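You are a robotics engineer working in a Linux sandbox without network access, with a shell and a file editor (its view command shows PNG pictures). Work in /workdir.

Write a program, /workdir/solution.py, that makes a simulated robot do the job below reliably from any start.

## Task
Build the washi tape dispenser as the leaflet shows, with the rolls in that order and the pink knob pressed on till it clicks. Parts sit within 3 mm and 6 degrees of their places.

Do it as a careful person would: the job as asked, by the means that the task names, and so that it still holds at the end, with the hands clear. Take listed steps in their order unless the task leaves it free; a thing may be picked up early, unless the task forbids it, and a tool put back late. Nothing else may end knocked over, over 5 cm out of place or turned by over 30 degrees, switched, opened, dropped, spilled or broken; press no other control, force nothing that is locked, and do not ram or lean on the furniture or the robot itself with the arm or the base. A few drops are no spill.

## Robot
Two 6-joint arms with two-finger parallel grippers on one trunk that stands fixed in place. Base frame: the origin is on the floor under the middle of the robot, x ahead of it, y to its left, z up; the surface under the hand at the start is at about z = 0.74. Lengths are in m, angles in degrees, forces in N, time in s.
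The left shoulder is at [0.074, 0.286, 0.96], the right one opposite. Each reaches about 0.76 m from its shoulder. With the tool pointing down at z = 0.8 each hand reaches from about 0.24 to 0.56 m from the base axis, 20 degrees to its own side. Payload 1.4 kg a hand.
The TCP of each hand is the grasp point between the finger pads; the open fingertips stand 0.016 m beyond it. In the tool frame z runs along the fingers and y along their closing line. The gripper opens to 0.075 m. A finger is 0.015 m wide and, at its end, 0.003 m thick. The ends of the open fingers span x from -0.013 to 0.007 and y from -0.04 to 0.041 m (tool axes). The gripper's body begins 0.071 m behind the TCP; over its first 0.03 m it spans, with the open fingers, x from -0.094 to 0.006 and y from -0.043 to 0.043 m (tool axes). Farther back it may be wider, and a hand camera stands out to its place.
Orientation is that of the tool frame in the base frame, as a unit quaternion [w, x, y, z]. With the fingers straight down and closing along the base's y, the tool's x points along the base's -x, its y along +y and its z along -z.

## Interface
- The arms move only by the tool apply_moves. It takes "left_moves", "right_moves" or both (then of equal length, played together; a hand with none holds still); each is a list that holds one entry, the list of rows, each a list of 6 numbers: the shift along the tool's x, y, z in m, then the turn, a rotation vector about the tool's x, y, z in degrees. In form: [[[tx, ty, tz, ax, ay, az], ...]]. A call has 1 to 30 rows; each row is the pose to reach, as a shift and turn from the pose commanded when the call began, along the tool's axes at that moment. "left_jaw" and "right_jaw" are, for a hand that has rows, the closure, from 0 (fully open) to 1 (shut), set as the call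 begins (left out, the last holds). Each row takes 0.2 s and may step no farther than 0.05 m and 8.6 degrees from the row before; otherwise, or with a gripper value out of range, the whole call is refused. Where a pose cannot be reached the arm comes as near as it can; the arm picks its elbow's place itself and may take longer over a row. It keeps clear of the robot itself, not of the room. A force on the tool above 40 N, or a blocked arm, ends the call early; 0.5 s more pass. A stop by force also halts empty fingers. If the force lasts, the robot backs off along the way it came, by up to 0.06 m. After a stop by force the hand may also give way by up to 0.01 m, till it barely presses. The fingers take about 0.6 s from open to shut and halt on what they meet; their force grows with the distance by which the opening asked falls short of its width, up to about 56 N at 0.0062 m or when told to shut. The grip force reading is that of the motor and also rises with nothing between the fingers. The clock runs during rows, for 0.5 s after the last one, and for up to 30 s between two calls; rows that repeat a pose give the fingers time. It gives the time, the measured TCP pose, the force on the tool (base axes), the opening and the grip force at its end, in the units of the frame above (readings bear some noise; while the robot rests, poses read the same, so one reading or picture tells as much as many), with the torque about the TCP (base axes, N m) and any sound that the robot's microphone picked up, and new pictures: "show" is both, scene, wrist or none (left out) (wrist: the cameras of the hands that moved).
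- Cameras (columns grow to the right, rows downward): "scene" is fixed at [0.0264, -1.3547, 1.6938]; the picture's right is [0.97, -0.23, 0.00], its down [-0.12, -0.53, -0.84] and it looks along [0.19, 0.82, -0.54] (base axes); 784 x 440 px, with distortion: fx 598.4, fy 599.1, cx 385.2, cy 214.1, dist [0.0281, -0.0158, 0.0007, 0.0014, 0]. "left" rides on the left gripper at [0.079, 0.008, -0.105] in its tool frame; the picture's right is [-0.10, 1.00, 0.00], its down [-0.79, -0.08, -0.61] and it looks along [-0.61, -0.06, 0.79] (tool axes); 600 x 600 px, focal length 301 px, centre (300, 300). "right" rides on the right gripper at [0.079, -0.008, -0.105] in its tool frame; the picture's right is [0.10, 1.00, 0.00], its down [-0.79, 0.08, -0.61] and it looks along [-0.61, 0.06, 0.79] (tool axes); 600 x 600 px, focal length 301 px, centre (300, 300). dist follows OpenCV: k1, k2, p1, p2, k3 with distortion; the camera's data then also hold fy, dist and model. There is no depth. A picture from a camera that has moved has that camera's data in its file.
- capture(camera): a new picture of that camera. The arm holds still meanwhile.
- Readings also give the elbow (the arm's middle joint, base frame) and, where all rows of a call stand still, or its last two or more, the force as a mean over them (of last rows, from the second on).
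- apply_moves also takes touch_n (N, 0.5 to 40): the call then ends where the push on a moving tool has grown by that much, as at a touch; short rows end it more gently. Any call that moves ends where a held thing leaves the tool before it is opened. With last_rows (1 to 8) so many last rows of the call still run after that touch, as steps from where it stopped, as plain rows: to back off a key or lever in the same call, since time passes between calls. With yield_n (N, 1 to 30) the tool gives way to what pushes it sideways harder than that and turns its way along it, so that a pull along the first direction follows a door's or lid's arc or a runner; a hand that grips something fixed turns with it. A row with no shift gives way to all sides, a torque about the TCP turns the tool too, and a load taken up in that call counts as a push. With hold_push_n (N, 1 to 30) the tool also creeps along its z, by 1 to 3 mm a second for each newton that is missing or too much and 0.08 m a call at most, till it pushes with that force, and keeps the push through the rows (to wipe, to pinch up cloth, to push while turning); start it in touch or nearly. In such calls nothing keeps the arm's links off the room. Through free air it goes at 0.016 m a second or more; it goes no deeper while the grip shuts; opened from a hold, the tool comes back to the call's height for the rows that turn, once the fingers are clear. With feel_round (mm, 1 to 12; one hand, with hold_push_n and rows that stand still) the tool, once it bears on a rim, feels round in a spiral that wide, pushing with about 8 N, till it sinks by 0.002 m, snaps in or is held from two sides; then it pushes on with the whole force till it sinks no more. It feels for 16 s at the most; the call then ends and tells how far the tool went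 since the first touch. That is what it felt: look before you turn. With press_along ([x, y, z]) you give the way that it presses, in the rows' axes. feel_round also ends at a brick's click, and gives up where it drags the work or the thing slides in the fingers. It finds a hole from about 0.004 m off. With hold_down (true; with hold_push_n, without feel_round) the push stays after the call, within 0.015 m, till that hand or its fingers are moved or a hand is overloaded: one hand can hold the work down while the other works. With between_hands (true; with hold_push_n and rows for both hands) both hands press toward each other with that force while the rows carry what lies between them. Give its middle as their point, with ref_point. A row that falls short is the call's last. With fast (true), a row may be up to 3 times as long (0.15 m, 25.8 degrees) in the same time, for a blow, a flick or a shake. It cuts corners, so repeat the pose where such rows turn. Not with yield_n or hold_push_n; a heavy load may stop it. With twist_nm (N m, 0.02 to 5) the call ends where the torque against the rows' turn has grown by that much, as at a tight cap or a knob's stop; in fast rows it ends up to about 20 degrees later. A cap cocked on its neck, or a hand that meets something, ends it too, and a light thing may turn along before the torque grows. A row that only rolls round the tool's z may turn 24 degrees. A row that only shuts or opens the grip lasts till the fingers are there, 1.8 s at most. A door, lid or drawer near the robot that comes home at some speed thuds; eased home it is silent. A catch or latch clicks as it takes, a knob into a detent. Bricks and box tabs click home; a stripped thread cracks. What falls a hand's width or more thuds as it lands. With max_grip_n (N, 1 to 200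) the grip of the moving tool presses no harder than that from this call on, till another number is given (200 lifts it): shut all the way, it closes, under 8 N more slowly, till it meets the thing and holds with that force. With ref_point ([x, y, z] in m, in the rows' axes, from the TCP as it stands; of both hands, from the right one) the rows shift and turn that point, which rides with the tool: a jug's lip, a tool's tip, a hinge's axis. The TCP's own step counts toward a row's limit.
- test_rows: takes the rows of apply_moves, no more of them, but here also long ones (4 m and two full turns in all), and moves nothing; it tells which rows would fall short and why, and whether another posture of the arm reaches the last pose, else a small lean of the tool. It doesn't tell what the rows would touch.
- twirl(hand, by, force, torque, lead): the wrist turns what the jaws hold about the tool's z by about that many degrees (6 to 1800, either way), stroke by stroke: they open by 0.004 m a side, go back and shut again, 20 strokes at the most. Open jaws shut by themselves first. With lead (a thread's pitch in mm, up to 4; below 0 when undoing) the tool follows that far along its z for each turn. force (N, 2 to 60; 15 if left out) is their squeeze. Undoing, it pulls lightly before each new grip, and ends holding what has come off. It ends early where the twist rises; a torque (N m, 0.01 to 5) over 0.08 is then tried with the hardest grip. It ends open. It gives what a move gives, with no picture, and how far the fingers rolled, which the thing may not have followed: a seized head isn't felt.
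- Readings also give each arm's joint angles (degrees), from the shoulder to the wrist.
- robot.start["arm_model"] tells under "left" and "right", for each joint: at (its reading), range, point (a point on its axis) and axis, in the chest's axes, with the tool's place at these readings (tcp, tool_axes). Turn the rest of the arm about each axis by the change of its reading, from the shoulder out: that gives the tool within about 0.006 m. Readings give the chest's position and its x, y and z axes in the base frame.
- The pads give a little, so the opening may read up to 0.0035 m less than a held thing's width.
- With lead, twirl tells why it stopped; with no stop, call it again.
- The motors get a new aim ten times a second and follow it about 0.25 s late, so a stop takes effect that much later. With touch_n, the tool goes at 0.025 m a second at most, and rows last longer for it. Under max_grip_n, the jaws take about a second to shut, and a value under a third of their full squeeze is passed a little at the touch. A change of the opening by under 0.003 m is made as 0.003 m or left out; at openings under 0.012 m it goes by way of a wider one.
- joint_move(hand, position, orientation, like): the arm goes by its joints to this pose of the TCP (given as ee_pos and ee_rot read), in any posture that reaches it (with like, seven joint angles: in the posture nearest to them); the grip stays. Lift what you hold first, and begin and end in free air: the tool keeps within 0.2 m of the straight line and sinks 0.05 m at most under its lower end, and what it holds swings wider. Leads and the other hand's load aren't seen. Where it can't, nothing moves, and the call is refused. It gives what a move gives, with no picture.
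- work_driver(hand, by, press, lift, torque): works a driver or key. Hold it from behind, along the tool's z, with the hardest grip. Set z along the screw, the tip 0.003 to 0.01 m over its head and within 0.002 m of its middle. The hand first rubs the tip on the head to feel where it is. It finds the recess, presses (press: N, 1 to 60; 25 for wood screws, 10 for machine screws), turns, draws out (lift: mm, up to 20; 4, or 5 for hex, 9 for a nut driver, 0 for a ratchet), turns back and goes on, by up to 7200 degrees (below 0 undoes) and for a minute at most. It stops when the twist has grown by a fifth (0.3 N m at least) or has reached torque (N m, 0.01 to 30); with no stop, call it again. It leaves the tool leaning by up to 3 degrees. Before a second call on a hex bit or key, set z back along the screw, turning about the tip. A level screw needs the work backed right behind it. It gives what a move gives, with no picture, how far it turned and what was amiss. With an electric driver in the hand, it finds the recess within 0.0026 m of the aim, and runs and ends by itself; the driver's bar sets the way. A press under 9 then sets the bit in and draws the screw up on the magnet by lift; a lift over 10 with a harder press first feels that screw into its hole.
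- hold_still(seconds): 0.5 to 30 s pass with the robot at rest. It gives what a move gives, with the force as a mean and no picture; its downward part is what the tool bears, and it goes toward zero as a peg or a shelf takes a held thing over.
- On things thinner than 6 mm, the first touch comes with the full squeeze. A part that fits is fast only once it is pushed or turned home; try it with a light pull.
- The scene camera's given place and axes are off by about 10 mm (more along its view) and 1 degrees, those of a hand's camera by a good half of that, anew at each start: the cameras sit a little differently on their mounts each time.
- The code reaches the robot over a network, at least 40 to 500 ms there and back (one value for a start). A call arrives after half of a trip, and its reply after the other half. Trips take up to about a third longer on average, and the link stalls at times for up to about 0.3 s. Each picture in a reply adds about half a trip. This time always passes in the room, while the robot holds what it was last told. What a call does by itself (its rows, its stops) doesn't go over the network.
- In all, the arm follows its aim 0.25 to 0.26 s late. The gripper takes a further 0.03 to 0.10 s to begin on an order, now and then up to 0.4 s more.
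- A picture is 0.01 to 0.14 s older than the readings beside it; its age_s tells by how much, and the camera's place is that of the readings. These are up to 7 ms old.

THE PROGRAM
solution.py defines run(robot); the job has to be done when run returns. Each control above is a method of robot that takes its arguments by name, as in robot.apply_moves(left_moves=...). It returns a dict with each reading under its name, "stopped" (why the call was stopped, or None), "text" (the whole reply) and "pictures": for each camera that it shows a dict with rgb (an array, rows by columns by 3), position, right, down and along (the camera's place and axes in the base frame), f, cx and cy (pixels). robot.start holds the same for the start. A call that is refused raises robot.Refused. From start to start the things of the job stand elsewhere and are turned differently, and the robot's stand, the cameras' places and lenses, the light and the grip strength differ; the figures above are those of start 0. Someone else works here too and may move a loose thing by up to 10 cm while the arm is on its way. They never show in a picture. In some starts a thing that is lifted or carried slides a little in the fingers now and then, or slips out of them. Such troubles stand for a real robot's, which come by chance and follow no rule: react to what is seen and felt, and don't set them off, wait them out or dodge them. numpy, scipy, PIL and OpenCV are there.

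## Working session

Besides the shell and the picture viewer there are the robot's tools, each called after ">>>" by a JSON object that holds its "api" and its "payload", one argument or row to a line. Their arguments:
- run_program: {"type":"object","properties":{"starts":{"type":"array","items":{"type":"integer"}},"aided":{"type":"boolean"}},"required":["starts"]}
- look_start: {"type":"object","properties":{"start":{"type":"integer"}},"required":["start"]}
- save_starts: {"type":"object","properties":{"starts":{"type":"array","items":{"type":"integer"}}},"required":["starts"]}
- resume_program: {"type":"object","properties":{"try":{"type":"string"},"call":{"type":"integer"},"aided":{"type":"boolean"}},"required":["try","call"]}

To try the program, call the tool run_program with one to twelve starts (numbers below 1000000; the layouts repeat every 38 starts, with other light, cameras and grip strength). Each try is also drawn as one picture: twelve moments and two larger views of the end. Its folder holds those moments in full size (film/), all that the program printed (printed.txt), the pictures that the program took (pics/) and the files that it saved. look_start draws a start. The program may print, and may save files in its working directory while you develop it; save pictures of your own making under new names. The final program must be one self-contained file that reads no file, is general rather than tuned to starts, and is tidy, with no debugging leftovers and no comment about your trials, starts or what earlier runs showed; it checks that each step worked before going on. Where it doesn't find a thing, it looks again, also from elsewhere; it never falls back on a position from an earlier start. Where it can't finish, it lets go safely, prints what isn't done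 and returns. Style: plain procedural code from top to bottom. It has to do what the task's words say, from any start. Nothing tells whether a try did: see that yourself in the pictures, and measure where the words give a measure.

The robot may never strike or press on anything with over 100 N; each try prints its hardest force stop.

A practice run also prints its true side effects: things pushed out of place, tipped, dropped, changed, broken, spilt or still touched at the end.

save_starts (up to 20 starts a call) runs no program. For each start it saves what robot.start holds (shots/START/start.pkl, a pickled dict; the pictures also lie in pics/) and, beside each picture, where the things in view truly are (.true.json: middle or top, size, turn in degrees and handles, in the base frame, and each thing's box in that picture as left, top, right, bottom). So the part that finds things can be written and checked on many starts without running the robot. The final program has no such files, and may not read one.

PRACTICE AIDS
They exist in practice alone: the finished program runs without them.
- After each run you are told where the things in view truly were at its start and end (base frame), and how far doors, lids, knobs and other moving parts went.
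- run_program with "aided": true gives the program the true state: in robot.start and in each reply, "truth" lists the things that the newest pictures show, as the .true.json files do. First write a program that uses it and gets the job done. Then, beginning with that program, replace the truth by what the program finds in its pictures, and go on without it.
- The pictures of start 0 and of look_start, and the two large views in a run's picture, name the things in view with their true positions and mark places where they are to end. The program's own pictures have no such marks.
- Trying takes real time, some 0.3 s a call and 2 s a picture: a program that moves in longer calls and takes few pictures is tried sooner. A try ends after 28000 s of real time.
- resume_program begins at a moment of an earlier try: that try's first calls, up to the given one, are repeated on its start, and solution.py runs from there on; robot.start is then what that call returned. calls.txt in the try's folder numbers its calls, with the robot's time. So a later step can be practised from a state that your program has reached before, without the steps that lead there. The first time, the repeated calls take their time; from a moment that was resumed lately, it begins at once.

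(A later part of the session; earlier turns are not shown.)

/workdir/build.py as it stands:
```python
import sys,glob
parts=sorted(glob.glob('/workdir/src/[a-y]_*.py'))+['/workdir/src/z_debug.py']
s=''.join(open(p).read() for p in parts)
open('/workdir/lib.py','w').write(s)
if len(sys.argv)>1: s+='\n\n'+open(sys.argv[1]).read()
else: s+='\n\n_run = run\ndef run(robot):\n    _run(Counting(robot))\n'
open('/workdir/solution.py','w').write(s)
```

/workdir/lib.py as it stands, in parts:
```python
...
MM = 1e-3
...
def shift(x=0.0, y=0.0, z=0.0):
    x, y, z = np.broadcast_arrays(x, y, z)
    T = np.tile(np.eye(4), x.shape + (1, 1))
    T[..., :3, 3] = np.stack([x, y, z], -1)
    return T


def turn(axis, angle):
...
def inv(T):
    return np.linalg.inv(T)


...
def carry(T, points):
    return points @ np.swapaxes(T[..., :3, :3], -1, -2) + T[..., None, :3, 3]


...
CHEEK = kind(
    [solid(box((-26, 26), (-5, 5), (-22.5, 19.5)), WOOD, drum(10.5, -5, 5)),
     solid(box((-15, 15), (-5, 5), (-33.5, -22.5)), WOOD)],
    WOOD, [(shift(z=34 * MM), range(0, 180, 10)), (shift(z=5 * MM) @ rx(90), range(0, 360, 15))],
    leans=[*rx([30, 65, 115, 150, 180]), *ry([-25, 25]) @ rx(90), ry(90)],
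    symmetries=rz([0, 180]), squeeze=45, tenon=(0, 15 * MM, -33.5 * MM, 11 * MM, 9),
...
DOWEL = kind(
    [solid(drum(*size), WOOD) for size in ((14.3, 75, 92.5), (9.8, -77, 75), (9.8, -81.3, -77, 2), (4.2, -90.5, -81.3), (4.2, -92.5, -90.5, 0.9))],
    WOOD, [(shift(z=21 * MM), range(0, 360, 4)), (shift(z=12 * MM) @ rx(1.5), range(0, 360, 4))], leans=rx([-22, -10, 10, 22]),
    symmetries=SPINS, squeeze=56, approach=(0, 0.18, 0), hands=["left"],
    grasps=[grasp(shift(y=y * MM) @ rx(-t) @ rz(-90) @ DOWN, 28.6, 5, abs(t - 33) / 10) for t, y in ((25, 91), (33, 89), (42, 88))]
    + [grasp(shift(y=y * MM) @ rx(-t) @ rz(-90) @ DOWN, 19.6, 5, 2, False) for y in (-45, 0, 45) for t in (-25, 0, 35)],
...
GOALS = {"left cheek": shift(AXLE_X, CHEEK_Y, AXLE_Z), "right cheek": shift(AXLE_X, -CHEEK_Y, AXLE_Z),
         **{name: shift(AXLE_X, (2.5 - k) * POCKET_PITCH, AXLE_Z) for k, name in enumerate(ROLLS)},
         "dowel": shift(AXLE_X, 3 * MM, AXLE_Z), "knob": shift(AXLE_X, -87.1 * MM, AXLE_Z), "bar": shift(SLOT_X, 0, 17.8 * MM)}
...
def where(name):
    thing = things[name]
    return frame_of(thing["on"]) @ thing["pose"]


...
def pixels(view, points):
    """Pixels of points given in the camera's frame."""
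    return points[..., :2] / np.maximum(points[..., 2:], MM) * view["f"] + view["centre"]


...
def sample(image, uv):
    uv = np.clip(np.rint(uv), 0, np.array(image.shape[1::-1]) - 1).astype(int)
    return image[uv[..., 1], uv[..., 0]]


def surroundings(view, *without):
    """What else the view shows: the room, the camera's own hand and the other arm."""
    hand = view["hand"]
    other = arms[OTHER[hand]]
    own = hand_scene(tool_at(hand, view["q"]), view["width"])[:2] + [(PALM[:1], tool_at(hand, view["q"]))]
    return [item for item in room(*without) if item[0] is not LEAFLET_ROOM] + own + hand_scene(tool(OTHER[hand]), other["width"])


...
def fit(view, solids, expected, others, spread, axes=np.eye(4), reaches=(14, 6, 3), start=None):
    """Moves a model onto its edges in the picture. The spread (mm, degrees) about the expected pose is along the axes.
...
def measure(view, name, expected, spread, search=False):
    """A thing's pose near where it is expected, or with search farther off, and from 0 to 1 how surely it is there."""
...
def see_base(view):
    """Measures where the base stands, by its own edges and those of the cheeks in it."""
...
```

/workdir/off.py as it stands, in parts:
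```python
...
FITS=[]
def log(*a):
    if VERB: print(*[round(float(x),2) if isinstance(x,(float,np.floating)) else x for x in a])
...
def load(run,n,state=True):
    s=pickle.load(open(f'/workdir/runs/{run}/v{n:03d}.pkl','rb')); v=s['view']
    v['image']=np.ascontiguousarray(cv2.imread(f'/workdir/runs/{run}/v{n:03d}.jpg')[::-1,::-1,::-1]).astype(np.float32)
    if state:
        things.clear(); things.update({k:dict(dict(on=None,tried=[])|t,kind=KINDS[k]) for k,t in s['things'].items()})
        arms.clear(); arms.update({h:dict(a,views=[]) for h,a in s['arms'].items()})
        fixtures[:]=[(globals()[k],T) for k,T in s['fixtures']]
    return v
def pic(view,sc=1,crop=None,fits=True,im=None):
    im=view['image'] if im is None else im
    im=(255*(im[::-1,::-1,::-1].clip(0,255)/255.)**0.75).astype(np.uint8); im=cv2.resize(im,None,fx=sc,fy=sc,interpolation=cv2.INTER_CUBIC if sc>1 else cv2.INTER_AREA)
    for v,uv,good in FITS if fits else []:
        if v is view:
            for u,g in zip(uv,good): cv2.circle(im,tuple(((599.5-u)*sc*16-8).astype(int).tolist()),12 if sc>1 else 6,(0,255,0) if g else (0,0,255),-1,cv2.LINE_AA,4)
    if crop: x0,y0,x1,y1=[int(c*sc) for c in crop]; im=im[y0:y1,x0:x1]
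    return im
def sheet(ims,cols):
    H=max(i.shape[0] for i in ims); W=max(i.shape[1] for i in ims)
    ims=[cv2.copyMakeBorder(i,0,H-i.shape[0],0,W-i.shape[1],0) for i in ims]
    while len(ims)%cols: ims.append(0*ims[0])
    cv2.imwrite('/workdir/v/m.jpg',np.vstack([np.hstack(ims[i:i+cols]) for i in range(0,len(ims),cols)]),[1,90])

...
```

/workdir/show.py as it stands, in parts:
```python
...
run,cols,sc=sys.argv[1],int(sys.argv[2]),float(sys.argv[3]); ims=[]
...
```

View /workdir/v/m.jpg

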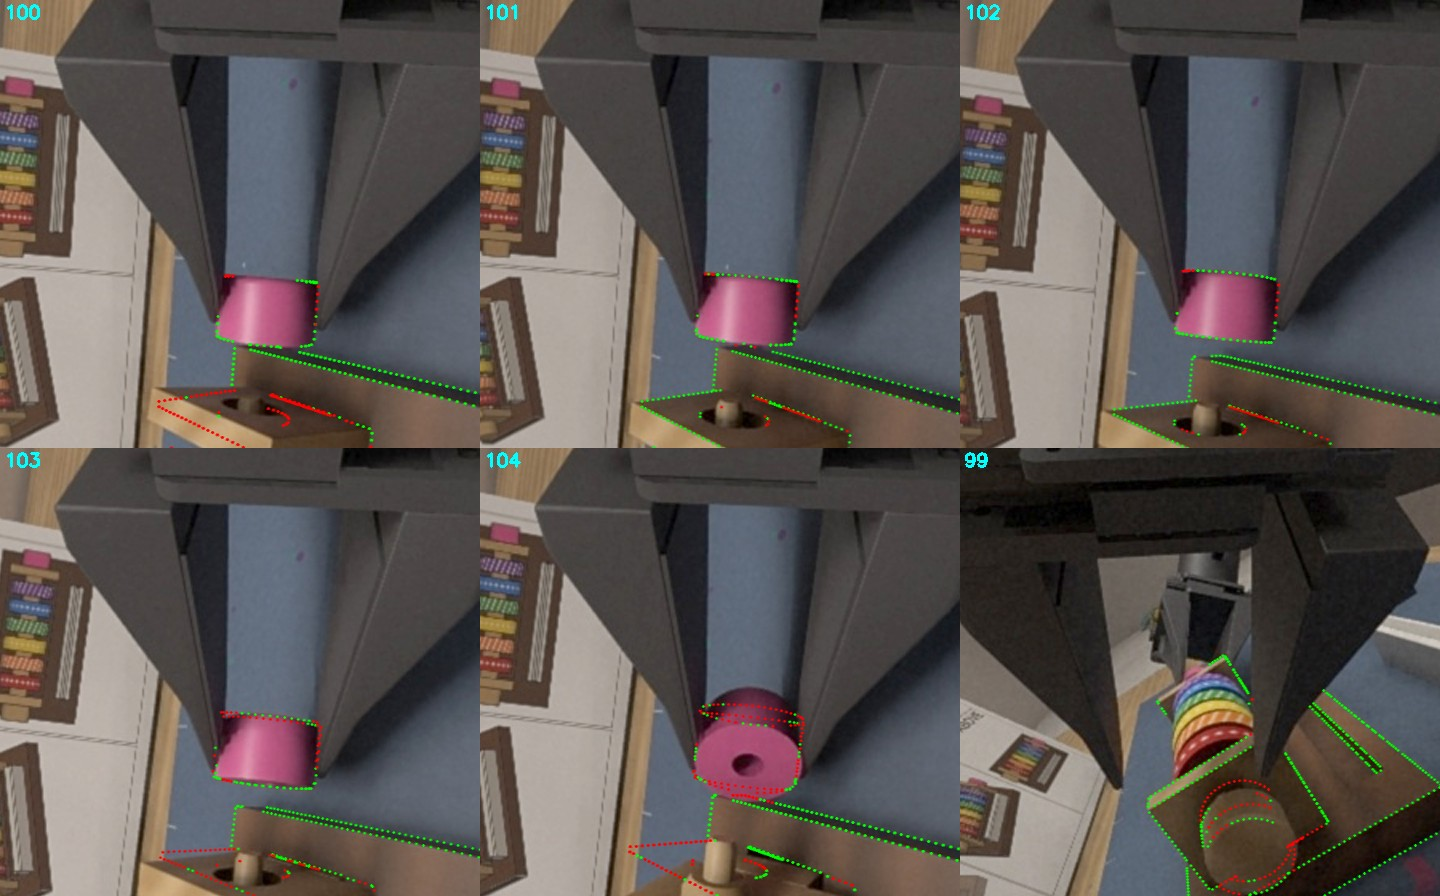

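```bash
cd /workdir && cat off.py && cat resume.py && cat > /tmp/pegs.py <<'E'
import glob,re,cv2,numpy as np,sys
sys.path.insert(0,'/workdir')
ims=[]
for d in sorted(glob.glob('/workdir/runs/037_*')+glob.glob('/workdir/runs/031_*')):
    L=open(d+'/log.txt').read().split('\n'); v=None
    for l in L:
        m=re.search(r'VIEW (\d+) right',l)
        if m: v=int(m.group(1))
        if ' peck ' in l: break
    im=cv2.imread(f'{d}/v{v:03d}.jpg'); im=(255*(im/255.)**0.75).astype(np.uint8)
    im=cv2.resize(im[290:450,200:380],None,fx=2,fy=2,interpolation=cv2.INTER_CUBIC)
    cv2.putText(im,d.split('/')[-1][4:]+' v%d'%v,(4,18),0,0.6,(255,255,0),2); ims.append(im); print(d[-12:],v,l[:70])
cv2.imwrite('/workdir/v/m.jpg',np.vstack([np.hstack(ims[i:i+4]) for i in range(0,16,4)]),[1,90])
E
python3 /tmp/pegs.py
```

```text
import os,sys
exec(open('/workdir/lib.py').read())
FITS=[]
def log(*a):
    if VERB: print(*[round(float(x),2) if isinstance(x,(float,np.floating)) else x for x in a])
VERB=False
def log_fit(view,T,points,good): FITS.append((view,pixels(view,carry(inv(view['camera'])@T,points)),good))
KINDS={"base": BASE, "dowel": DOWEL, "left cheek": CHEEK, "right cheek": CHEEK, "bar": BAR, "knob": KNOB, **ROLLS}
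def load(run,n,state=True):
    s=pickle.load(open(f'/workdir/runs/{run}/v{n:03d}.pkl','rb')); v=s['view']
    v['image']=np.ascontiguousarray(cv2.imread(f'/workdir/runs/{run}/v{n:03d}.jpg')[::-1,::-1,::-1]).astype(np.float32)
    if state:
        things.clear(); things.update({k:dict(dict(on=None,tried=[])|t,kind=KINDS[k]) for k,t in s['things'].items()})
        arms.clear(); arms.update({h:dict(a,views=[]) for h,a in s['arms'].items()})
        fixtures[:]=[(globals()[k],T) for k,T in s['fixtures']]
    return v
def pic(view,sc=1,crop=None,fits=True,im=None):
    im=view['image'] if im is None else im
    im=(255*(im[::-1,::-1,::-1].clip(0,255)/255.)**0.75).astype(np.uint8); im=cv2.resize(im,None,fx=sc,fy=sc,interpolation=cv2.INTER_CUBIC if sc>1 else cv2.INTER_AREA)
    for v,uv,good in FITS if fits else []:
        if v is view:
            for u,g in zip(uv,good): cv2.circle(im,tuple(((599.5-u)*sc*16-8).astype(int).tolist()),12 if sc>1 else 6,(0,255,0) if g else (0,0,255),-1,cv2.LINE_AA,4)
    if crop: x0,y0,x1,y1=[int(c*sc) for c in crop]; im=im[y0:y1,x0:x1]
    return im
def sheet(ims,cols):
    H=max(i.shape[0] for i in ims); W=max(i.shape[1] for i in ims)
    ims=[cv2.copyMakeBorder(i,0,H-i.shape[0],0,W-i.shape[1],0) for i in ims]
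    while len(ims)%cols: ims.append(0*ims[0])
    cv2.imwrite('/workdir/v/m.jpg',np.vstack([np.hstack(ims[i:i+cols]) for i in range(0,len(ims),cols)]),[1,90])

LAY=pickle.load(open('/workdir/layouts.pkl','rb'))
def layout(k):
    load('010_start0',19)
    for a in arms.values(): a.update(true_foot=a['foot'],offsets=np.zeros(6),q=a['park'],width=0.075)
    L=LAY[k]; get=lambda n:[t for t in L if t['name']==n]
    d=get('dowel')[0]['centre']; B=shift(d[0]+.163,d[1],BOARD_TOP); del fixtures[2:]
    for t in things.values(): t.update(on=None,pose=None)
    place_base(B); fixtures[3:]=[(LEAFLET_ROOM,B@shift(0.16,0,-.006))]
    things['dowel']['pose']=B@shift(-.163,0,.021); fixtures.append((DOWEL_RESTS,where('dowel')))
    for h in HANDS: things[h+' cheek']['pose']=B@shift(-.136,.17*SIDE[h],.033); fixtures.append((CHEEK_HOLDER,where(h+' cheek')))
    def tilt(t): return ry(-t['tilt'])
    for n,t in zip(ROLLS,get('patterned roll')): things[n]['pose']=shift(*t['centre'])@tilt(t)@rx(-90)
    for t in get('end knob'): things['knob']['pose']=shift(*t['centre'][:2],t['centre'][2]+.001)@tilt(t)@rx(-90)
    for t in get('tear bar'): things['bar']['pose']=shift(*t['centre'][:2],t['centre'][2]-.002*(t['tilt']<10))@rz(t['yaw']+90)@ry(t['tilt'])
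# resume.py run statefile exp : builds solution.py with an embedded state
import sys,pickle,subprocess,base64
run,st,exp=sys.argv[1:4]
subprocess.run(['python3','build.py',exp])
s=pickle.load(open(f'runs/{run}/{st}.pkl','rb')); s.pop('view',None)
open('solution.py','a').write('''

STATE=pickle.loads(__import__('base64').b64decode(%r))
def restore(robot):
    K={"base": BASE, "dowel": DOWEL, "left cheek": CHEEK, "right cheek": CHEEK, "bar": BAR, "knob": KNOB, **ROLLS}
    things.update({k:dict(dict(tried=[])|t,kind=K[k]) for k,t in STATE['things'].items()})
    arms.update({h:dict(a,views=[]) for h,a in STATE['arms'].items()})
    fixtures[:]=[(globals()[k],T) for k,T in STATE['fixtures']]
    return Counting(robot)
''' % base64.b64encode(pickle.dumps(s)))
print('calls',s.get('calls'))
s/031_start2 129 [467 972s 786r] peck 0 [ 0.47 -0.49  0.66] 0.04
/031_start29 94 [356 687s 544r] peck 0 [ 0.7  -2.12  0.98] 0.5
s/031_start4 97 [386 743s 560r] peck 0 [ 0.11 -0.68  0.73] 0.2
s/031_start6 93 [334 654s 540r] peck 0 [ 0.07 -1.71  0.81] 0.3
037_start114 102 [371 830s 1100r] peck 0 [-0.43 -1.75  0.35] 0.04
037_start117 98 [365 749s 988r] peck 0 [ 0.58 -2.39  2.19] 0.31
037_start119 100 [365 810s 1081r] peck 0 [-2.38 -3.39 -4.17] -0.01
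037_start124 90 [351 665s 880r] peck 0 [-0.07 -1.01  0.81] 0.29
037_start131 97 [368 756s 1028r] peck 0 [-0.62 -1.4   1.04] -0.24
037_start133 96 [353 729s 956r] peck 0 [ 0.85 -2.92  0.36] 0.13
037_start134 89 [343 675s 911r] peck 0 [ 1.16 -2.5   0.93] 0.29
037_start137 130 [505 1000s 1415r] peck 0 [ 3.79 -7.38 -4.43] 0.72
037_start140 91 [342 667s 921r] peck 0 [ 0.66 -1.95  1.59] 0.51
037_start146 95 [361 756s 1049r] peck 0 [ 0.69 -2.76  1.76] 0.2
037_start147 95 [361 809s 1058r] peck 0 [-0.59 -3.52  0.59] 0.49
037_start149 95 [367 831s 1048r] peck 0 [ 0.33 -1.65  0.79] 0.42
```

View /workdir/v/m.jpg

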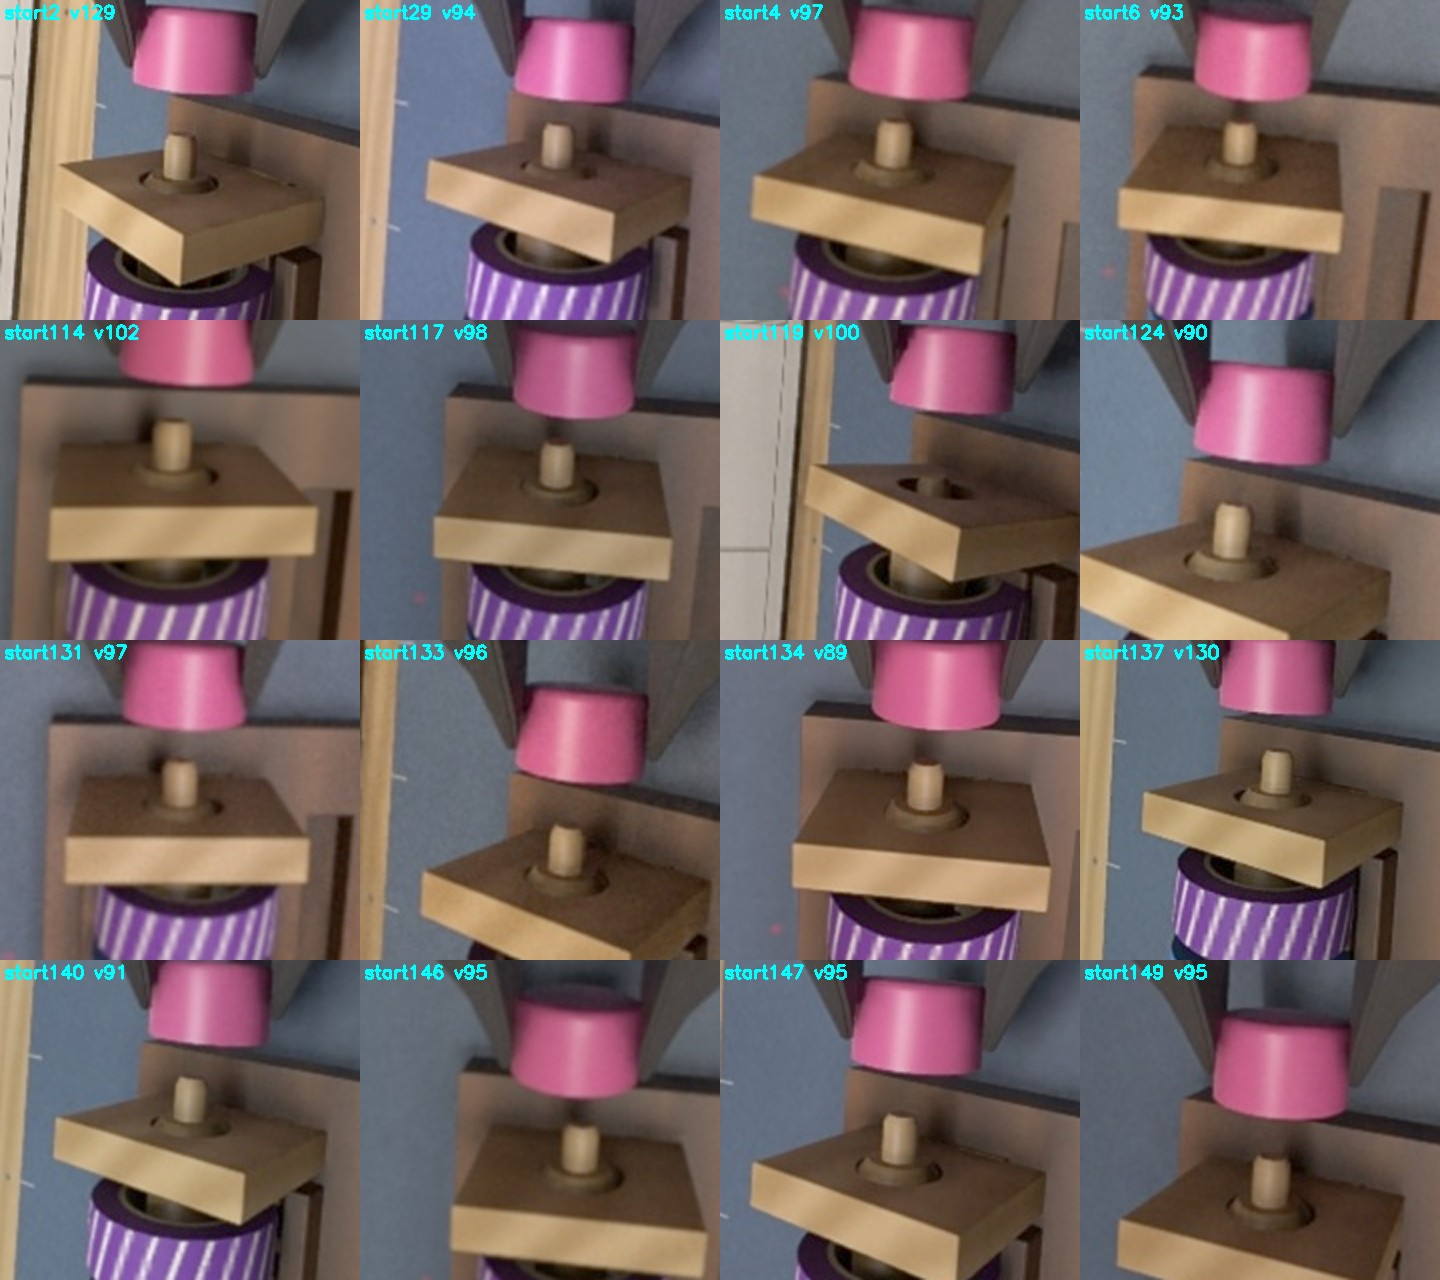

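```bash
cd /workdir && cat > /tmp/peg.py <<'E'
exec(open('/workdir/off.py').read())
PEG=[dict(body,shaded=False) for body in DOWEL["solids"][3:]]
def see_peg(view):
    base=where("base")
    cheek,sure=measure(view,"right cheek",where("right cheek"),(0.5,4,0.7,7,0.7,1),search=True)
    others=[(CHEEK["solids"],cheek)]+surroundings(view,"right cheek","dowel")
    home=shift(*(cheek-where("right cheek"))[:3,3])@base@GOALS["dowel"]
    found=[fit(view,PEG,shift(*base[:3,1]*out)@home,others,(1,2.5,0.5,.01,.01,.01),reaches=(5,3)) for out in (0,4*MM,8*MM)]
    return sure,(cheek-where("right cheek"))[:3,3]/MM,[(round(s,2),((T-home)[:3,3]/MM).round(1)) for T,s in found]
C=[('031_start2',129),('031_start29',94),('031_start4',97),('031_start6',93)]+[('037_start%d'%s,v) for s,v in ((114,102),(117,98),(124,90),(131,97),(133,96),(134,89),(137,130),(140,91),(146,95),(147,95),(149,95),(119,100),(119,101),(119,102),(119,103),(119,104))]
ims=[]
for r,n in C:
    v=load(r,n)
    try: see_base(v)
    except Failed: print('nobase')
    FITS.clear(); s=see_peg(v); print(r,n,round(s[0],2),s[1].round(1),*s[2])
    del FITS[-2:]
    ims.append(pic(v,2,(220,320,360,440)))
sheet(ims,5)
E
python3 /tmp/peg.py
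```

```text
031_start2 129 0.73 [ 0.3 -0.4  0.3] (0.43, array([0.2, 1.4, 0.1])) (0.36, array([0.1, 2.7, 0. ])) (0.43, array([0.2, 7.5, 0.1]))
031_start29 94 0.79 [ 0.7 -0.5  1.2] (0.38, array([ 0.6, -0.7,  0.1])) (0.44, array([0.9, 2.5, 0.2])) (0.0, array([0.1, 8. , 0.2]))
031_start4 97 0.87 [-0.  -0.1 -0.1] (0.73, array([0.8, 0.7, 0. ])) (0.57, array([0.7, 3.4, 0. ])) (0.64, array([-0.2,  8.7,  0. ]))
031_start6 93 0.9 [-0.  -0.1 -0.1] (1.0, array([0.8, 1.4, 0. ])) (0.73, array([0.7, 3.2, 0. ])) (0.0, array([0.1, 8. , 0.1]))
037_start114 102 0.84 [ 0.1 -0.1 -0. ] (1.0, array([ 1. ,  1.1, -0.1])) (0.56, array([ 1. ,  2.8, -0.1])) (0.0, array([-0.1,  8. ,  0. ]))
037_start117 98 0.84 [ 0.1 -0.1  0. ] (1.0, array([ 0.9,  1.6, -0. ])) (0.65, array([ 0.8,  3.2, -0. ])) (0.0, array([-0.1,  8. ,  0. ]))
037_start124 90 0.88 [ 0.4  0.  -0. ] (0.57, array([0.2, 0.5, 0.1])) (0.29, array([0.1, 4.3, 0. ])) (0.29, array([-0.2,  7.4, -0. ]))
037_start131 97 0.78 [ 0.6 -0.4  0.9] (0.94, array([ 1.2,  1.8, -0. ])) (1.0, array([ 1.2,  1.9, -0.1])) (0.0, array([ 0.4,  8. , -0. ]))
037_start133 96 0.85 [ 0.3  0.  -0.2] (0.78, array([0.5, 1.3, 0.1])) (0.45, array([0.4, 4.1, 0.1])) (0.0, array([-0.2,  8. ,  0. ]))
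037_start134 89 0.89 [-0.   0.1 -0.4] (1.0, array([ 0.8,  1.2, -0. ])) (0.71, array([0.8, 3.5, 0. ])) (0.0, array([0.1, 8. , 0. ]))
037_start137 130 0.82 [-0.4 -0.2 -0.5] (0.62, array([0.4, 1. , 0.1])) (0.54, array([-0. ,  4.6, -0. ])) (0.45, array([ 0. ,  7.6, -0. ]))
037_start140 91 0.83 [ 0.2 -0.2  0.1] (0.55, array([0.4, 1. , 0.1])) (0.45, array([0.4, 2.8, 0.1])) (0.5, array([0.4, 6.2, 0.1]))
037_start146 95 0.86 [ 0.1 -0.  -0.1] (1.0, array([ 0.9,  1.4, -0. ])) (0.67, array([1. , 2.1, 0. ])) (0.0, array([0.2, 8. , 0.1]))
037_start147 95 0.84 [-0.1 -0.3 -0.1] (0.73, array([0.5, 1. , 0.1])) (0.45, array([0.6, 4. , 0. ])) (0.0, array([ 0.3,  8. , -0. ]))
037_start149 95 0.78 [ 0.1 -0.  -0.2] (0.74, array([0.8, 1.7, 0.1])) (0.52, array([0.6, 3.7, 0. ])) (0.46, array([0.1, 7.6, 0.1]))
037_start119 100 0.67 [ 0.3 -2.9 -0.4] (0.15, array([-0. ,  0.5, -0. ])) (0.13, array([ 0.1,  4.3, -0. ])) (0.45, array([ 0.3,  7.5, -0. ]))
037_start119 101 0.85 [-0.2 -0.3 -0.1] (0.14, array([0.3, 0.2, 0.1])) (0.29, array([-0.1,  4.8, -0. ])) (0.0, array([0.3, 8. , 0. ]))
037_start119 102 0.86 [-0.3 -0.2 -0.3] (0.14, array([-0.1, -0.2, -0. ])) (0.21, array([-0.1,  3.8, -0.1])) (0.0, array([ 0.4,  8. , -0. ]))
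037_start119 103 0.83 [-0.6  1.3  0.6] (0.24, array([0.3, 0.5, 0.1])) (0.33, array([-0.1,  6.4, -0.1])) (0.64, array([0.5, 6.6, 0. ]))
037_start119 104 0.31 [-0.4 -0.7 -0.1] (0.1, array([ 0.1, -0. ,  0. ])) (0.33, array([0.4, 4.8, 0.1])) (0.0, array([0.4, 8. , 0. ]))
```

View /workdir/v/m.jpg

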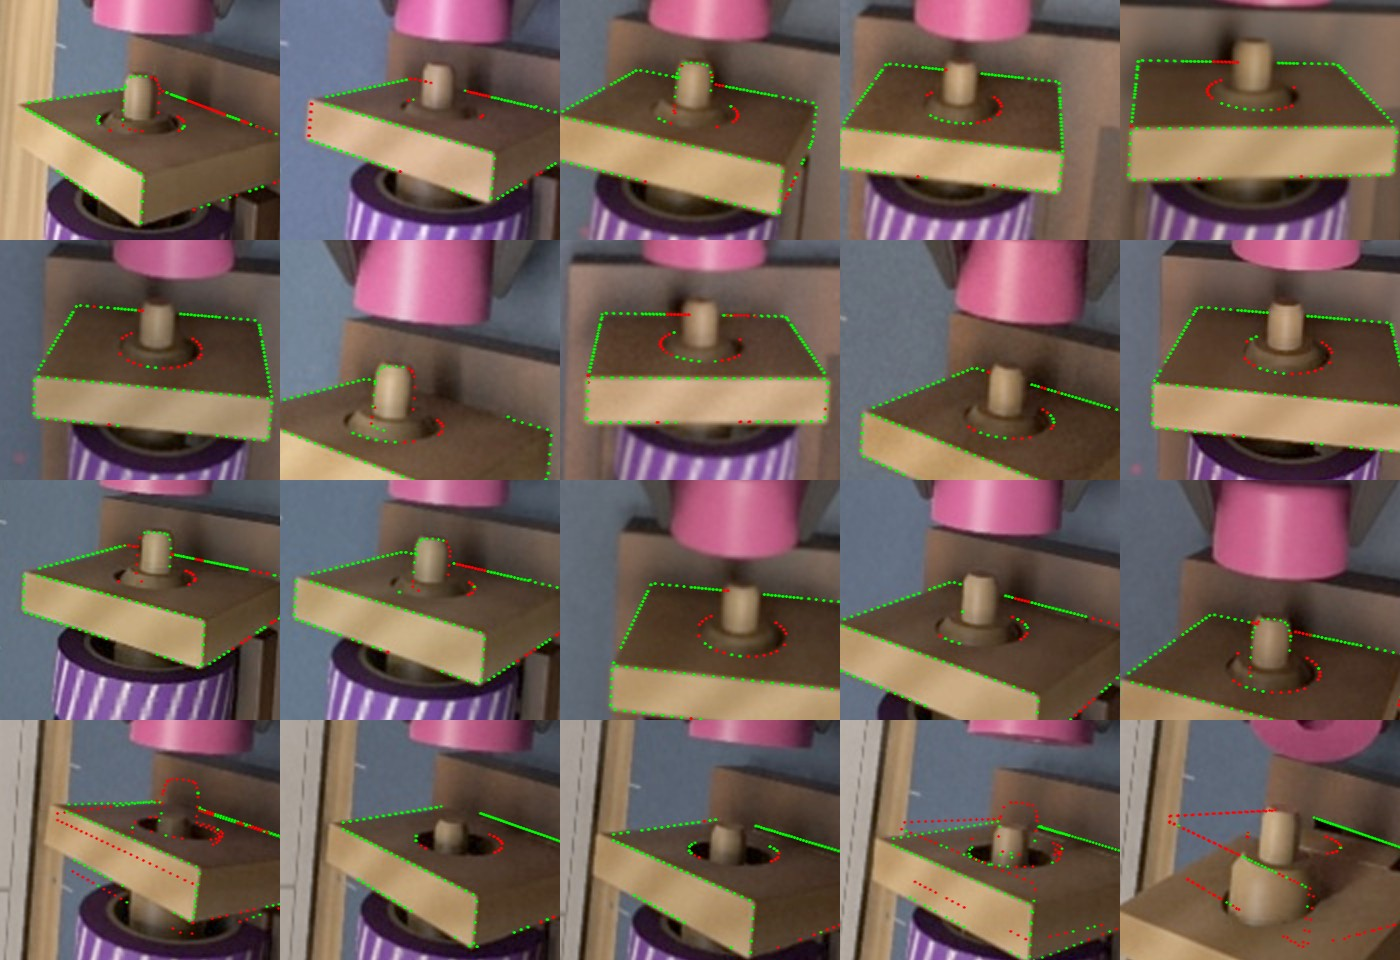

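```bash
cd /workdir && python3 - <<'E'
s=open('/tmp/peg.py').read()
i=s.index('PEG='); j=s.index("C=[")
s=s[:i]+'''def see_peg(view):
    cheek,sure=measure(view,"right cheek",where("right cheek"),(0.5,4,0.7,7,0.7,1),search=True)
    X=inv(view["camera"])@cheek
    x,_,z=inv(X)[:3,3]
    facing=X@turn(1,np.arctan2(x,z))
    grid=np.stack(np.broadcast_arrays(np.array([-9,-8,-7,-1,0,1,7,8,9])[:,None],-5.0-np.arange(16),4.2),-1)*MM
    left,peg,right=sample(view["image"],pixels(view,carry(facing,grid))).sum(2).reshape(3,3,-1).mean(1)
    return sure,(cheek-where("right cheek"))[:3,3]/MM,[' '.join('%.1f'%v for v in peg/np.maximum(left,right))]
'''+s[j:]
open('/tmp/peg.py','w').write(s.replace('sheet(ims,5)',''))
E
python3 /tmp/peg.py
```

```text
031_start2 129 0.73 [ 0.3 -0.4  0.3] 0.7 1.0 2.1 2.1 1.8 1.9 1.9 1.9 1.2 1.0 1.0 1.0 0.6 0.6 0.7 0.7
031_start29 94 0.79 [ 0.7 -0.5  1.2] 0.7 0.9 1.6 1.6 1.9 2.1 2.3 2.3 2.2 2.1 2.1 1.9 1.0 0.8 0.8 0.8
031_start4 97 0.87 [-0.  -0.1 -0.1] 1.0 0.9 0.9 1.8 2.8 3.2 3.4 3.8 4.1 3.6 3.4 2.9 2.3 1.3 0.7 0.9
031_start6 93 0.9 [-0.  -0.1 -0.1] 1.2 1.1 1.5 2.9 3.4 3.6 3.7 3.6 4.0 4.5 5.0 2.9 2.4 1.3 0.7 0.6
037_start114 102 0.84 [ 0.1 -0.1 -0. ] 1.6 1.3 1.9 3.0 2.8 2.8 2.9 3.3 3.9 3.1 2.5 2.2 1.7 0.7 0.9 1.0
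037_start117 98 0.84 [ 0.1 -0.1  0. ] 1.3 0.8 1.6 2.5 2.8 3.0 3.2 3.4 3.7 4.0 5.2 4.0 2.8 1.2 0.8 0.6
037_start124 90 0.88 [ 0.4  0.  -0. ] 1.2 1.4 1.0 2.0 2.3 2.6 2.7 2.6 2.8 2.4 2.2 2.0 1.9 0.9 0.8 0.8
037_start131 97 0.78 [ 0.6 -0.4  0.9] 1.5 2.3 3.6 3.3 3.3 3.4 3.6 3.7 4.0 3.4 2.8 2.2 1.4 0.9 1.0 1.0
037_start133 96 0.85 [ 0.3  0.  -0.2] 1.2 0.9 0.9 2.0 1.9 2.7 3.1 3.2 3.0 3.1 3.1 3.4 2.7 0.8 0.8 0.9
037_start134 89 0.89 [-0.   0.1 -0.4] 1.4 1.0 0.8 2.6 2.5 3.2 3.7 3.7 4.0 4.9 6.2 4.0 2.8 1.3 0.6 0.6
037_start137 130 0.82 [-0.4 -0.2 -0.5] 1.6 2.1 3.0 2.4 2.8 3.1 3.3 3.4 3.0 3.0 2.9 2.5 2.0 0.7 0.9 0.9
037_start140 91 0.83 [ 0.2 -0.2  0.1] 0.9 1.1 2.1 2.0 2.1 2.2 2.4 2.6 2.5 2.4 2.2 1.9 1.1 0.8 0.8 0.8
037_start146 95 0.86 [ 0.1 -0.  -0.1] 1.5 1.1 1.5 3.1 3.7 3.9 4.2 4.3 4.6 5.0 5.7 5.8 3.6 1.7 0.7 0.7
037_start147 95 0.84 [-0.1 -0.3 -0.1] 1.2 0.9 1.1 1.8 2.3 2.9 2.9 2.8 3.0 3.2 2.9 2.2 2.0 0.7 0.7 0.8
037_start149 95 0.78 [ 0.1 -0.  -0.2] 1.2 0.7 1.0 2.5 2.9 2.9 3.2 3.5 3.7 3.9 4.5 4.3 3.6 1.3 1.0 1.1
037_start119 100 0.67 [ 0.3 -2.9 -0.4] 1.4 1.6 1.0 0.8 0.9 0.7 0.3 0.4 0.4 0.4 0.5 0.5 0.6 0.6 0.6 0.6
037_start119 101 0.85 [-0.2 -0.3 -0.1] 1.0 1.7 2.2 1.5 1.4 1.4 0.9 0.9 0.5 0.4 0.4 0.5 0.5 0.6 0.6 0.6
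037_start119 102 0.86 [-0.3 -0.2 -0.3] 2.8 3.0 2.1 1.6 1.6 1.5 1.2 0.6 0.5 0.5 0.5 0.6 0.6 0.6 0.7 0.7
037_start119 103 0.83 [-0.6  1.3  0.6] 2.0 2.4 2.4 1.6 1.8 1.8 1.6 0.7 0.6 0.6 0.6 0.6 0.7 0.7 0.8 0.8
037_start119 104 0.31 [-0.4 -0.7 -0.1] 0.6 0.6 0.5 0.5 0.6 0.6 0.5 0.6 0.7 0.7 0.7 0.7 0.8 0.8 0.8 0.8
```

```bash
cd /workdir && awk -F'[][ ]' '$2>=84 && $2<=118' runs/037_start147/log.txt | grep -v "measure.*0.0 " | cut -c1-130 | head -50; grep "peck\|push" runs/037_start147/log.txt runs/037_start137/log.txt | cut -c10-110
```

```text
[86 185s 246r] VIEW 27 right
[86 185s 246r] grip right cheek 0.99 [-0.88  0.02  0.05 -0.53 -0.22 -0.6 ]
[89 190s 253r] VIEW 28 right
[89 190s 253r] base 0.95 [ 1.01 -3.12 -0.31 -0.06 -0.27 -0.15]
[89 190s 253r] grip right cheek 0.87 [-0.58 -0.36 -0.36 -0.3   1.33  0.84]
[89 190s 253r] grip wide right cheek 0.86 [-0.66 -0.36 -0.26 -0.34  1.35  0.84]
[91 196s 264r] VIEW 29 right
[91 196s 264r] base 0.93 [-2.37  2.55 -0.15 -0.04 -0.05  0.4 ]
[91 196s 264r] down right cheek 0.0 [ 0.7  -0.08 -0.18] [2.4 1.2 1.6]
[94 200s 269r] VIEW 30 right
[94 200s 269r] base 0.91 [ 1.37 -1.31  0.    0.01  0.17 -0.24]
[94 200s 269r] measure right cheek 0.33 1.0 0.85 [ 0.17  0.63 -0.41] [ 0.01 -0.12 -0.2 ]
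[94 200s 269r] seated right cheek 0.33 [ 0.01 -0.12 -0.2   0.16  0.64 -0.41]
[94 200s 269r] FAILED the right cheek is not in its place
[100 208s 278r] VIEW 31 right
[102 212s 282r] VIEW 32 right
[104 217s 288r] VIEW 33 right
[104 217s 288r] measure right cheek 0.74 0.97 0.76 [-3.03  0.81  1.43] [-0.7  -0.23 -1.21]
[104 217s 288r] measure right cheek 0.94 0.95 0.88 [ 3.08 -0.57 -1.73] [ 0.94  0.22 -0.27]
[104 217s 288r] measure right cheek 0.87 0.95 0.69 [ 0.78 -0.83 -0.04] [-0.35  0.86  0.78]
[104 217s 288r] measure right cheek 0.76 0.99 0.78 [-3.55  3.56  3.07] [-4.3  -3.96  3.37]
[104 217s 289r] measure right cheek 0.73 0.99 0.78 [-0.    0.05  0.07] [-0.19 -0.21  0.29]
[104 217s 289r] measure right cheek 0.4 0.98 0.83 [ 0.52 -0.41  0.13] [-0.65  3.11 -2.02]
[104 217s 289r] measure right cheek 0.62 0.97 0.68 [ 1.7  -0.96  0.96] [ 2.09 -2.36 -0.03]
[104 217s 289r] measure right cheek 0.75 0.97 0.78 [-1.54  1.41  0.71] [-0.92 -0.18 -1.06]
[104 217s 289r] measure right cheek 0.94 0.95 0.88 [ 1.72 -0.58 -1.43] [ 1.15  0.06 -0.59]
[104 217s 289r] measure right cheek 0.88 0.95 0.69 [ 0.78 -0.76 -0.01] [-0.33  0.85  0.74]
[104 217s 289r] measure right cheek 0.76 0.99 0.78 [-3.53  3.53  3.02] [-4.29 -3.96  3.37]
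[104 217s 289r] measure right cheek 0.73 0.99 0.78 [-0.01  0.06  0.08] [-0.2  -0.23  0.3 ]
[104 217s 289r] measure right cheek 0.41 0.98 0.83 [ 0.54 -0.43  0.09] [-0.64  3.14 -2.01]
[104 217s 289r] measure right cheek 0.61 0.97 0.68 [ 1.71 -0.98  0.92] [ 2.12 -2.25 -0.09]
[104 217s 289r] agreed right cheek 0 0.67 [538.39  -3.14 787.34  -2.64   3.46   1.63]
[104 217s 289r] agreed right cheek 0 0.66 [538.4   -3.14 787.33  -2.64   3.45   1.63]
[104 217s 290r] measure right cheek 0.01 1.0 0.97 [-0.04  0.04 -0.64] [4.65 3.01 0.08]
[104 217s 290r] measure right cheek 0.22 1.0 0.81 [-0.13  0.27 -2.02] [ 0.5   1.14 -0.16]
[104 217s 290r] measure right cheek 0.22 1.0 0.81 [2.37 1.39 0.42] [ 2.03  3.85 -5.05]
[104 217s 290r] measure right cheek 0.37 1.0 0.85 [ 0.25 -0.13 -2.8 ] [-1.36 -3.01  0.36]
[104 217s 290r] measure right cheek 0.41 0.99 0.81 [ 2.47  0.03 -0.29] [ 0.12  0.19 -0.44]
[104 217s 290r] measure right cheek 0.06 1.0 0.96 [0.01 0.   0.29] [ 0.88 -2.32  0.  ]
[104 217s 290r] measure right cheek 0.07 1.0 1.0 [ 0.02  0.02 -0.45] [ 1.38 -0.95  0.06]
[104 217s 290r] measure right cheek 0.34 0.37 0.82 [ 0.05 -0.01 -0.74] [-1.57  1.3   0.04]
[104 217s 290r] measure right cheek 0.34 0.36 0.82 [-1.   -1.97  1.39] [-2.57 -2.88 -1.23]
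[104 217s 290r] measure right cheek 0.39 0.54 0.76 [  0.56   0.27 -12.99] [ 2.37 -2.96 -0.06]
[104 217s 290r] measure right cheek 0.35 0.55 0.83 [1.92 2.17 2.24] [-0.32  0.38 -0.52]
[104 217s 290r] measure right cheek 0.28 0.39 0.99 [ 0.02  0.11 -1.21] [  1.44 -10.52  -0.23]
[104 217s 290r] measure right cheek 0.8 0.28 0.6 [ 6.39 -4.42 -3.45] [ 2.24 -1.08 -3.24]
[104 217s 290r] measure right cheek 0.26 1.0 0.95 [-0.2   0.38 13.64] [ 5.82 -5.4   0.15]
[104 217s 290r] measure right cheek 0.31 1.0 0.97 [ 0.77 -6.88  0.15] [ 2.99 -4.64  1.74]
[104 217s 290r] sightings right cheek [(np.float64(0.56), array([336., 208., 748.])), (0.39, array([651., 185., 751.])), (0.37, ar
[104 217s 290r] measure right cheek 0.7 0.28 0.64 [-5.16  0.15  0.92] [-1.4  -0.29 -1.32]
start147/log.txt:[361 809s 1058r] peck 0 [-0.59 -3.52  0.59] 0.49
start147/log.txt:[366 823s 1090r] peck 0 [-0.16 -4.65 -0.04] 0.93
start147/log.txt:[371 836s 1121r] peck 2 [ 6.83 -8.44 -4.77] 0.64
start147/log.txt:[376 849s 1150r] peck -2 [-0.75 -0.44  0.61] 0.68
start147/log.txt:[377 852s 1156r] push 8 [-1.75  1.31  0.76] [-1.6  9.6  1.9] [ 1.5 -7.3 -0.2]
start147/log.txt:[378 854s 1161r] push 12 [-2.14  2.56  1.22] [-0.7 12.7  2.7] [  1.1 -11.6   0.9]
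start147/log.txt:[379 857s 1167r] push 16 [-2.89  4.06  1.62] [ 0.  16.4  3.8] [  0.  -15.1   1.4]
start137/log.txt:[505 1000s 1415r] peck 0 [ 3.79 -7.38 -4.43] 0.72
start137/log.txt:[510 1012s 1446r] peck 0 [-0.25 -4.98  0.63] 0.58
start137/log.txt:[515 1025s 1480r] peck 2 [ 5.01 -9.81 -7.09] 0.63
start137/log.txt:[520 1038s 1513r] peck -2 [-1.51 -0.14  0.94] 0.3
start137/log.txt:[521 1041s 1521r] push 8 [-3.26  2.15  1.31] [-0.2  9.1  2.6] [ 2.  -8.4  0.2]
start137/log.txt:[522 1043s 1527r] push 12 [-4.59  3.92  1.49] [-1.6 12.5  0.9] [  0.6 -10.    1.5]
start137/log.txt:[523 1046s 1534r] push 16 [-5.34  6.09  2.05] [-0.4 15.4  2.1] [  0.6 -14.7   1.4]
```

```bash
cd /workdir && for s in 114 131 133 140 146 149; do echo "== $s"; grep -B2 "not where\|get round" runs/037_start$s/log.txt | grep -v '^--' | cut -c1-130; done
```

```text
== 114
[277 638s 838r] VIEW 77 right
[277 638s 838r] measure purple 0.42 1.0 0.52 [0.13 0.   0.68] [ 0.13 -0.16  0.37]
[277 638s 838r] FAILED the purple is not where it was
== 131
[275 592s 768r] VIEW 71 right
[275 592s 768r] measure purple 0.67 1.0 0.27 [ 2.61  1.52 -0.83] [-1.67  1.05  0.5 ]
[275 592s 768r] FAILED the purple is not where it was
[382 789s 1087r] VIEW 98 right
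[382 789s 1087r] measure bar 0.48 1.0 1.0 [ 8.71 10.13  0.32] [-0.1  -1.8  -1.08]
[382 789s 1087r] FAILED the bar is not where it was
== 133
[126 268s 358r] VIEW 40 right
[126 268s 358r] measure orange 0.44 1.0 0.69 [ 1.42  0.18 -5.61] [ 2.76 10.32  0.82]
[126 268s 358r] FAILED the orange is not where it was
[368 763s 1011r] ridge 0.66 0.48
[371 767s 1015r] at grasp [ -5.72  -0.86 -11.01   0.1   -0.     0.13]
[371 767s 1015r] FAILED the fingers do not get round the bar
[394 812s 1068r] VIEW 101 right
[394 812s 1068r] measure bar 0.06 1.0 0.61 [-0.26 -0.98  0.86] [0.5  0.65 0.12]
[394 812s 1068r] FAILED the bar is not where it was
== 140
[82 167s 228r] VIEW 29 right
[82 167s 229r] measure red 0.0 1.0 0.0 [-0.  0.  0.] [0. 0. 0.]
[82 167s 229r] FAILED the red is not where it was
== 146
[271 589s 791r] VIEW 70 right
[271 589s 791r] measure purple 0.43 1.0 0.39 [-0.29 -0.66 -0.81] [-3.2   1.87 -0.3 ]
[271 589s 791r] FAILED the purple is not where it was
== 149
[143 341s 436r] VIEW 44 left
[143 341s 436r] measure yellow 0.37 1.0 0.65 [-2.16 -9.74 -0.16] [ 1.64 -0.79  0.31]
[143 341s 436r] FAILED the yellow is not where it was
[331 757s 939r] VIEW 88 right
[331 757s 939r] measure knob 0.15 1.0 0.0 [-1.52 14.09  0.17] [ 4.61 -4.    0.59]
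[331 757s 939r] FAILED the knob is not where it was
```

```bash
cd /workdir && cat > /tmp/mv.py <<'E'
import sys,subprocess,cv2,numpy as np
# mv.py cols scale crop run:n ...
cols,sc,crop=sys.argv[1:4]; ims=[]
for a in sys.argv[4:]:
    r,n=a.split(':'); subprocess.run(['python3','show.py',r,'1',sc,n+(':'+crop if crop!='-' else '')],cwd='/workdir'); im=cv2.imread('/workdir/v/m.jpg')
    cv2.putText(im,r,(60,18),0,0.5,(255,255,0),1); ims.append(im)
cols=int(cols)
while len(ims)%cols: ims.append(0*ims[0])
cv2.imwrite('/workdir/v/m.jpg',np.vstack([np.hstack(ims[i:i+cols]) for i in range(0,len(ims),cols)]),[1,90])
E
cp /tmp/mv.py mv.py; python3 mv.py 3 1.6 150,170,450,450 037_start114:77 037_start131:71 037_start131:98 037_start133:40 037_start133:101 037_start146:70 037_start149:44 037_start147:30 037_start147:29
```

```text
(no output)
```

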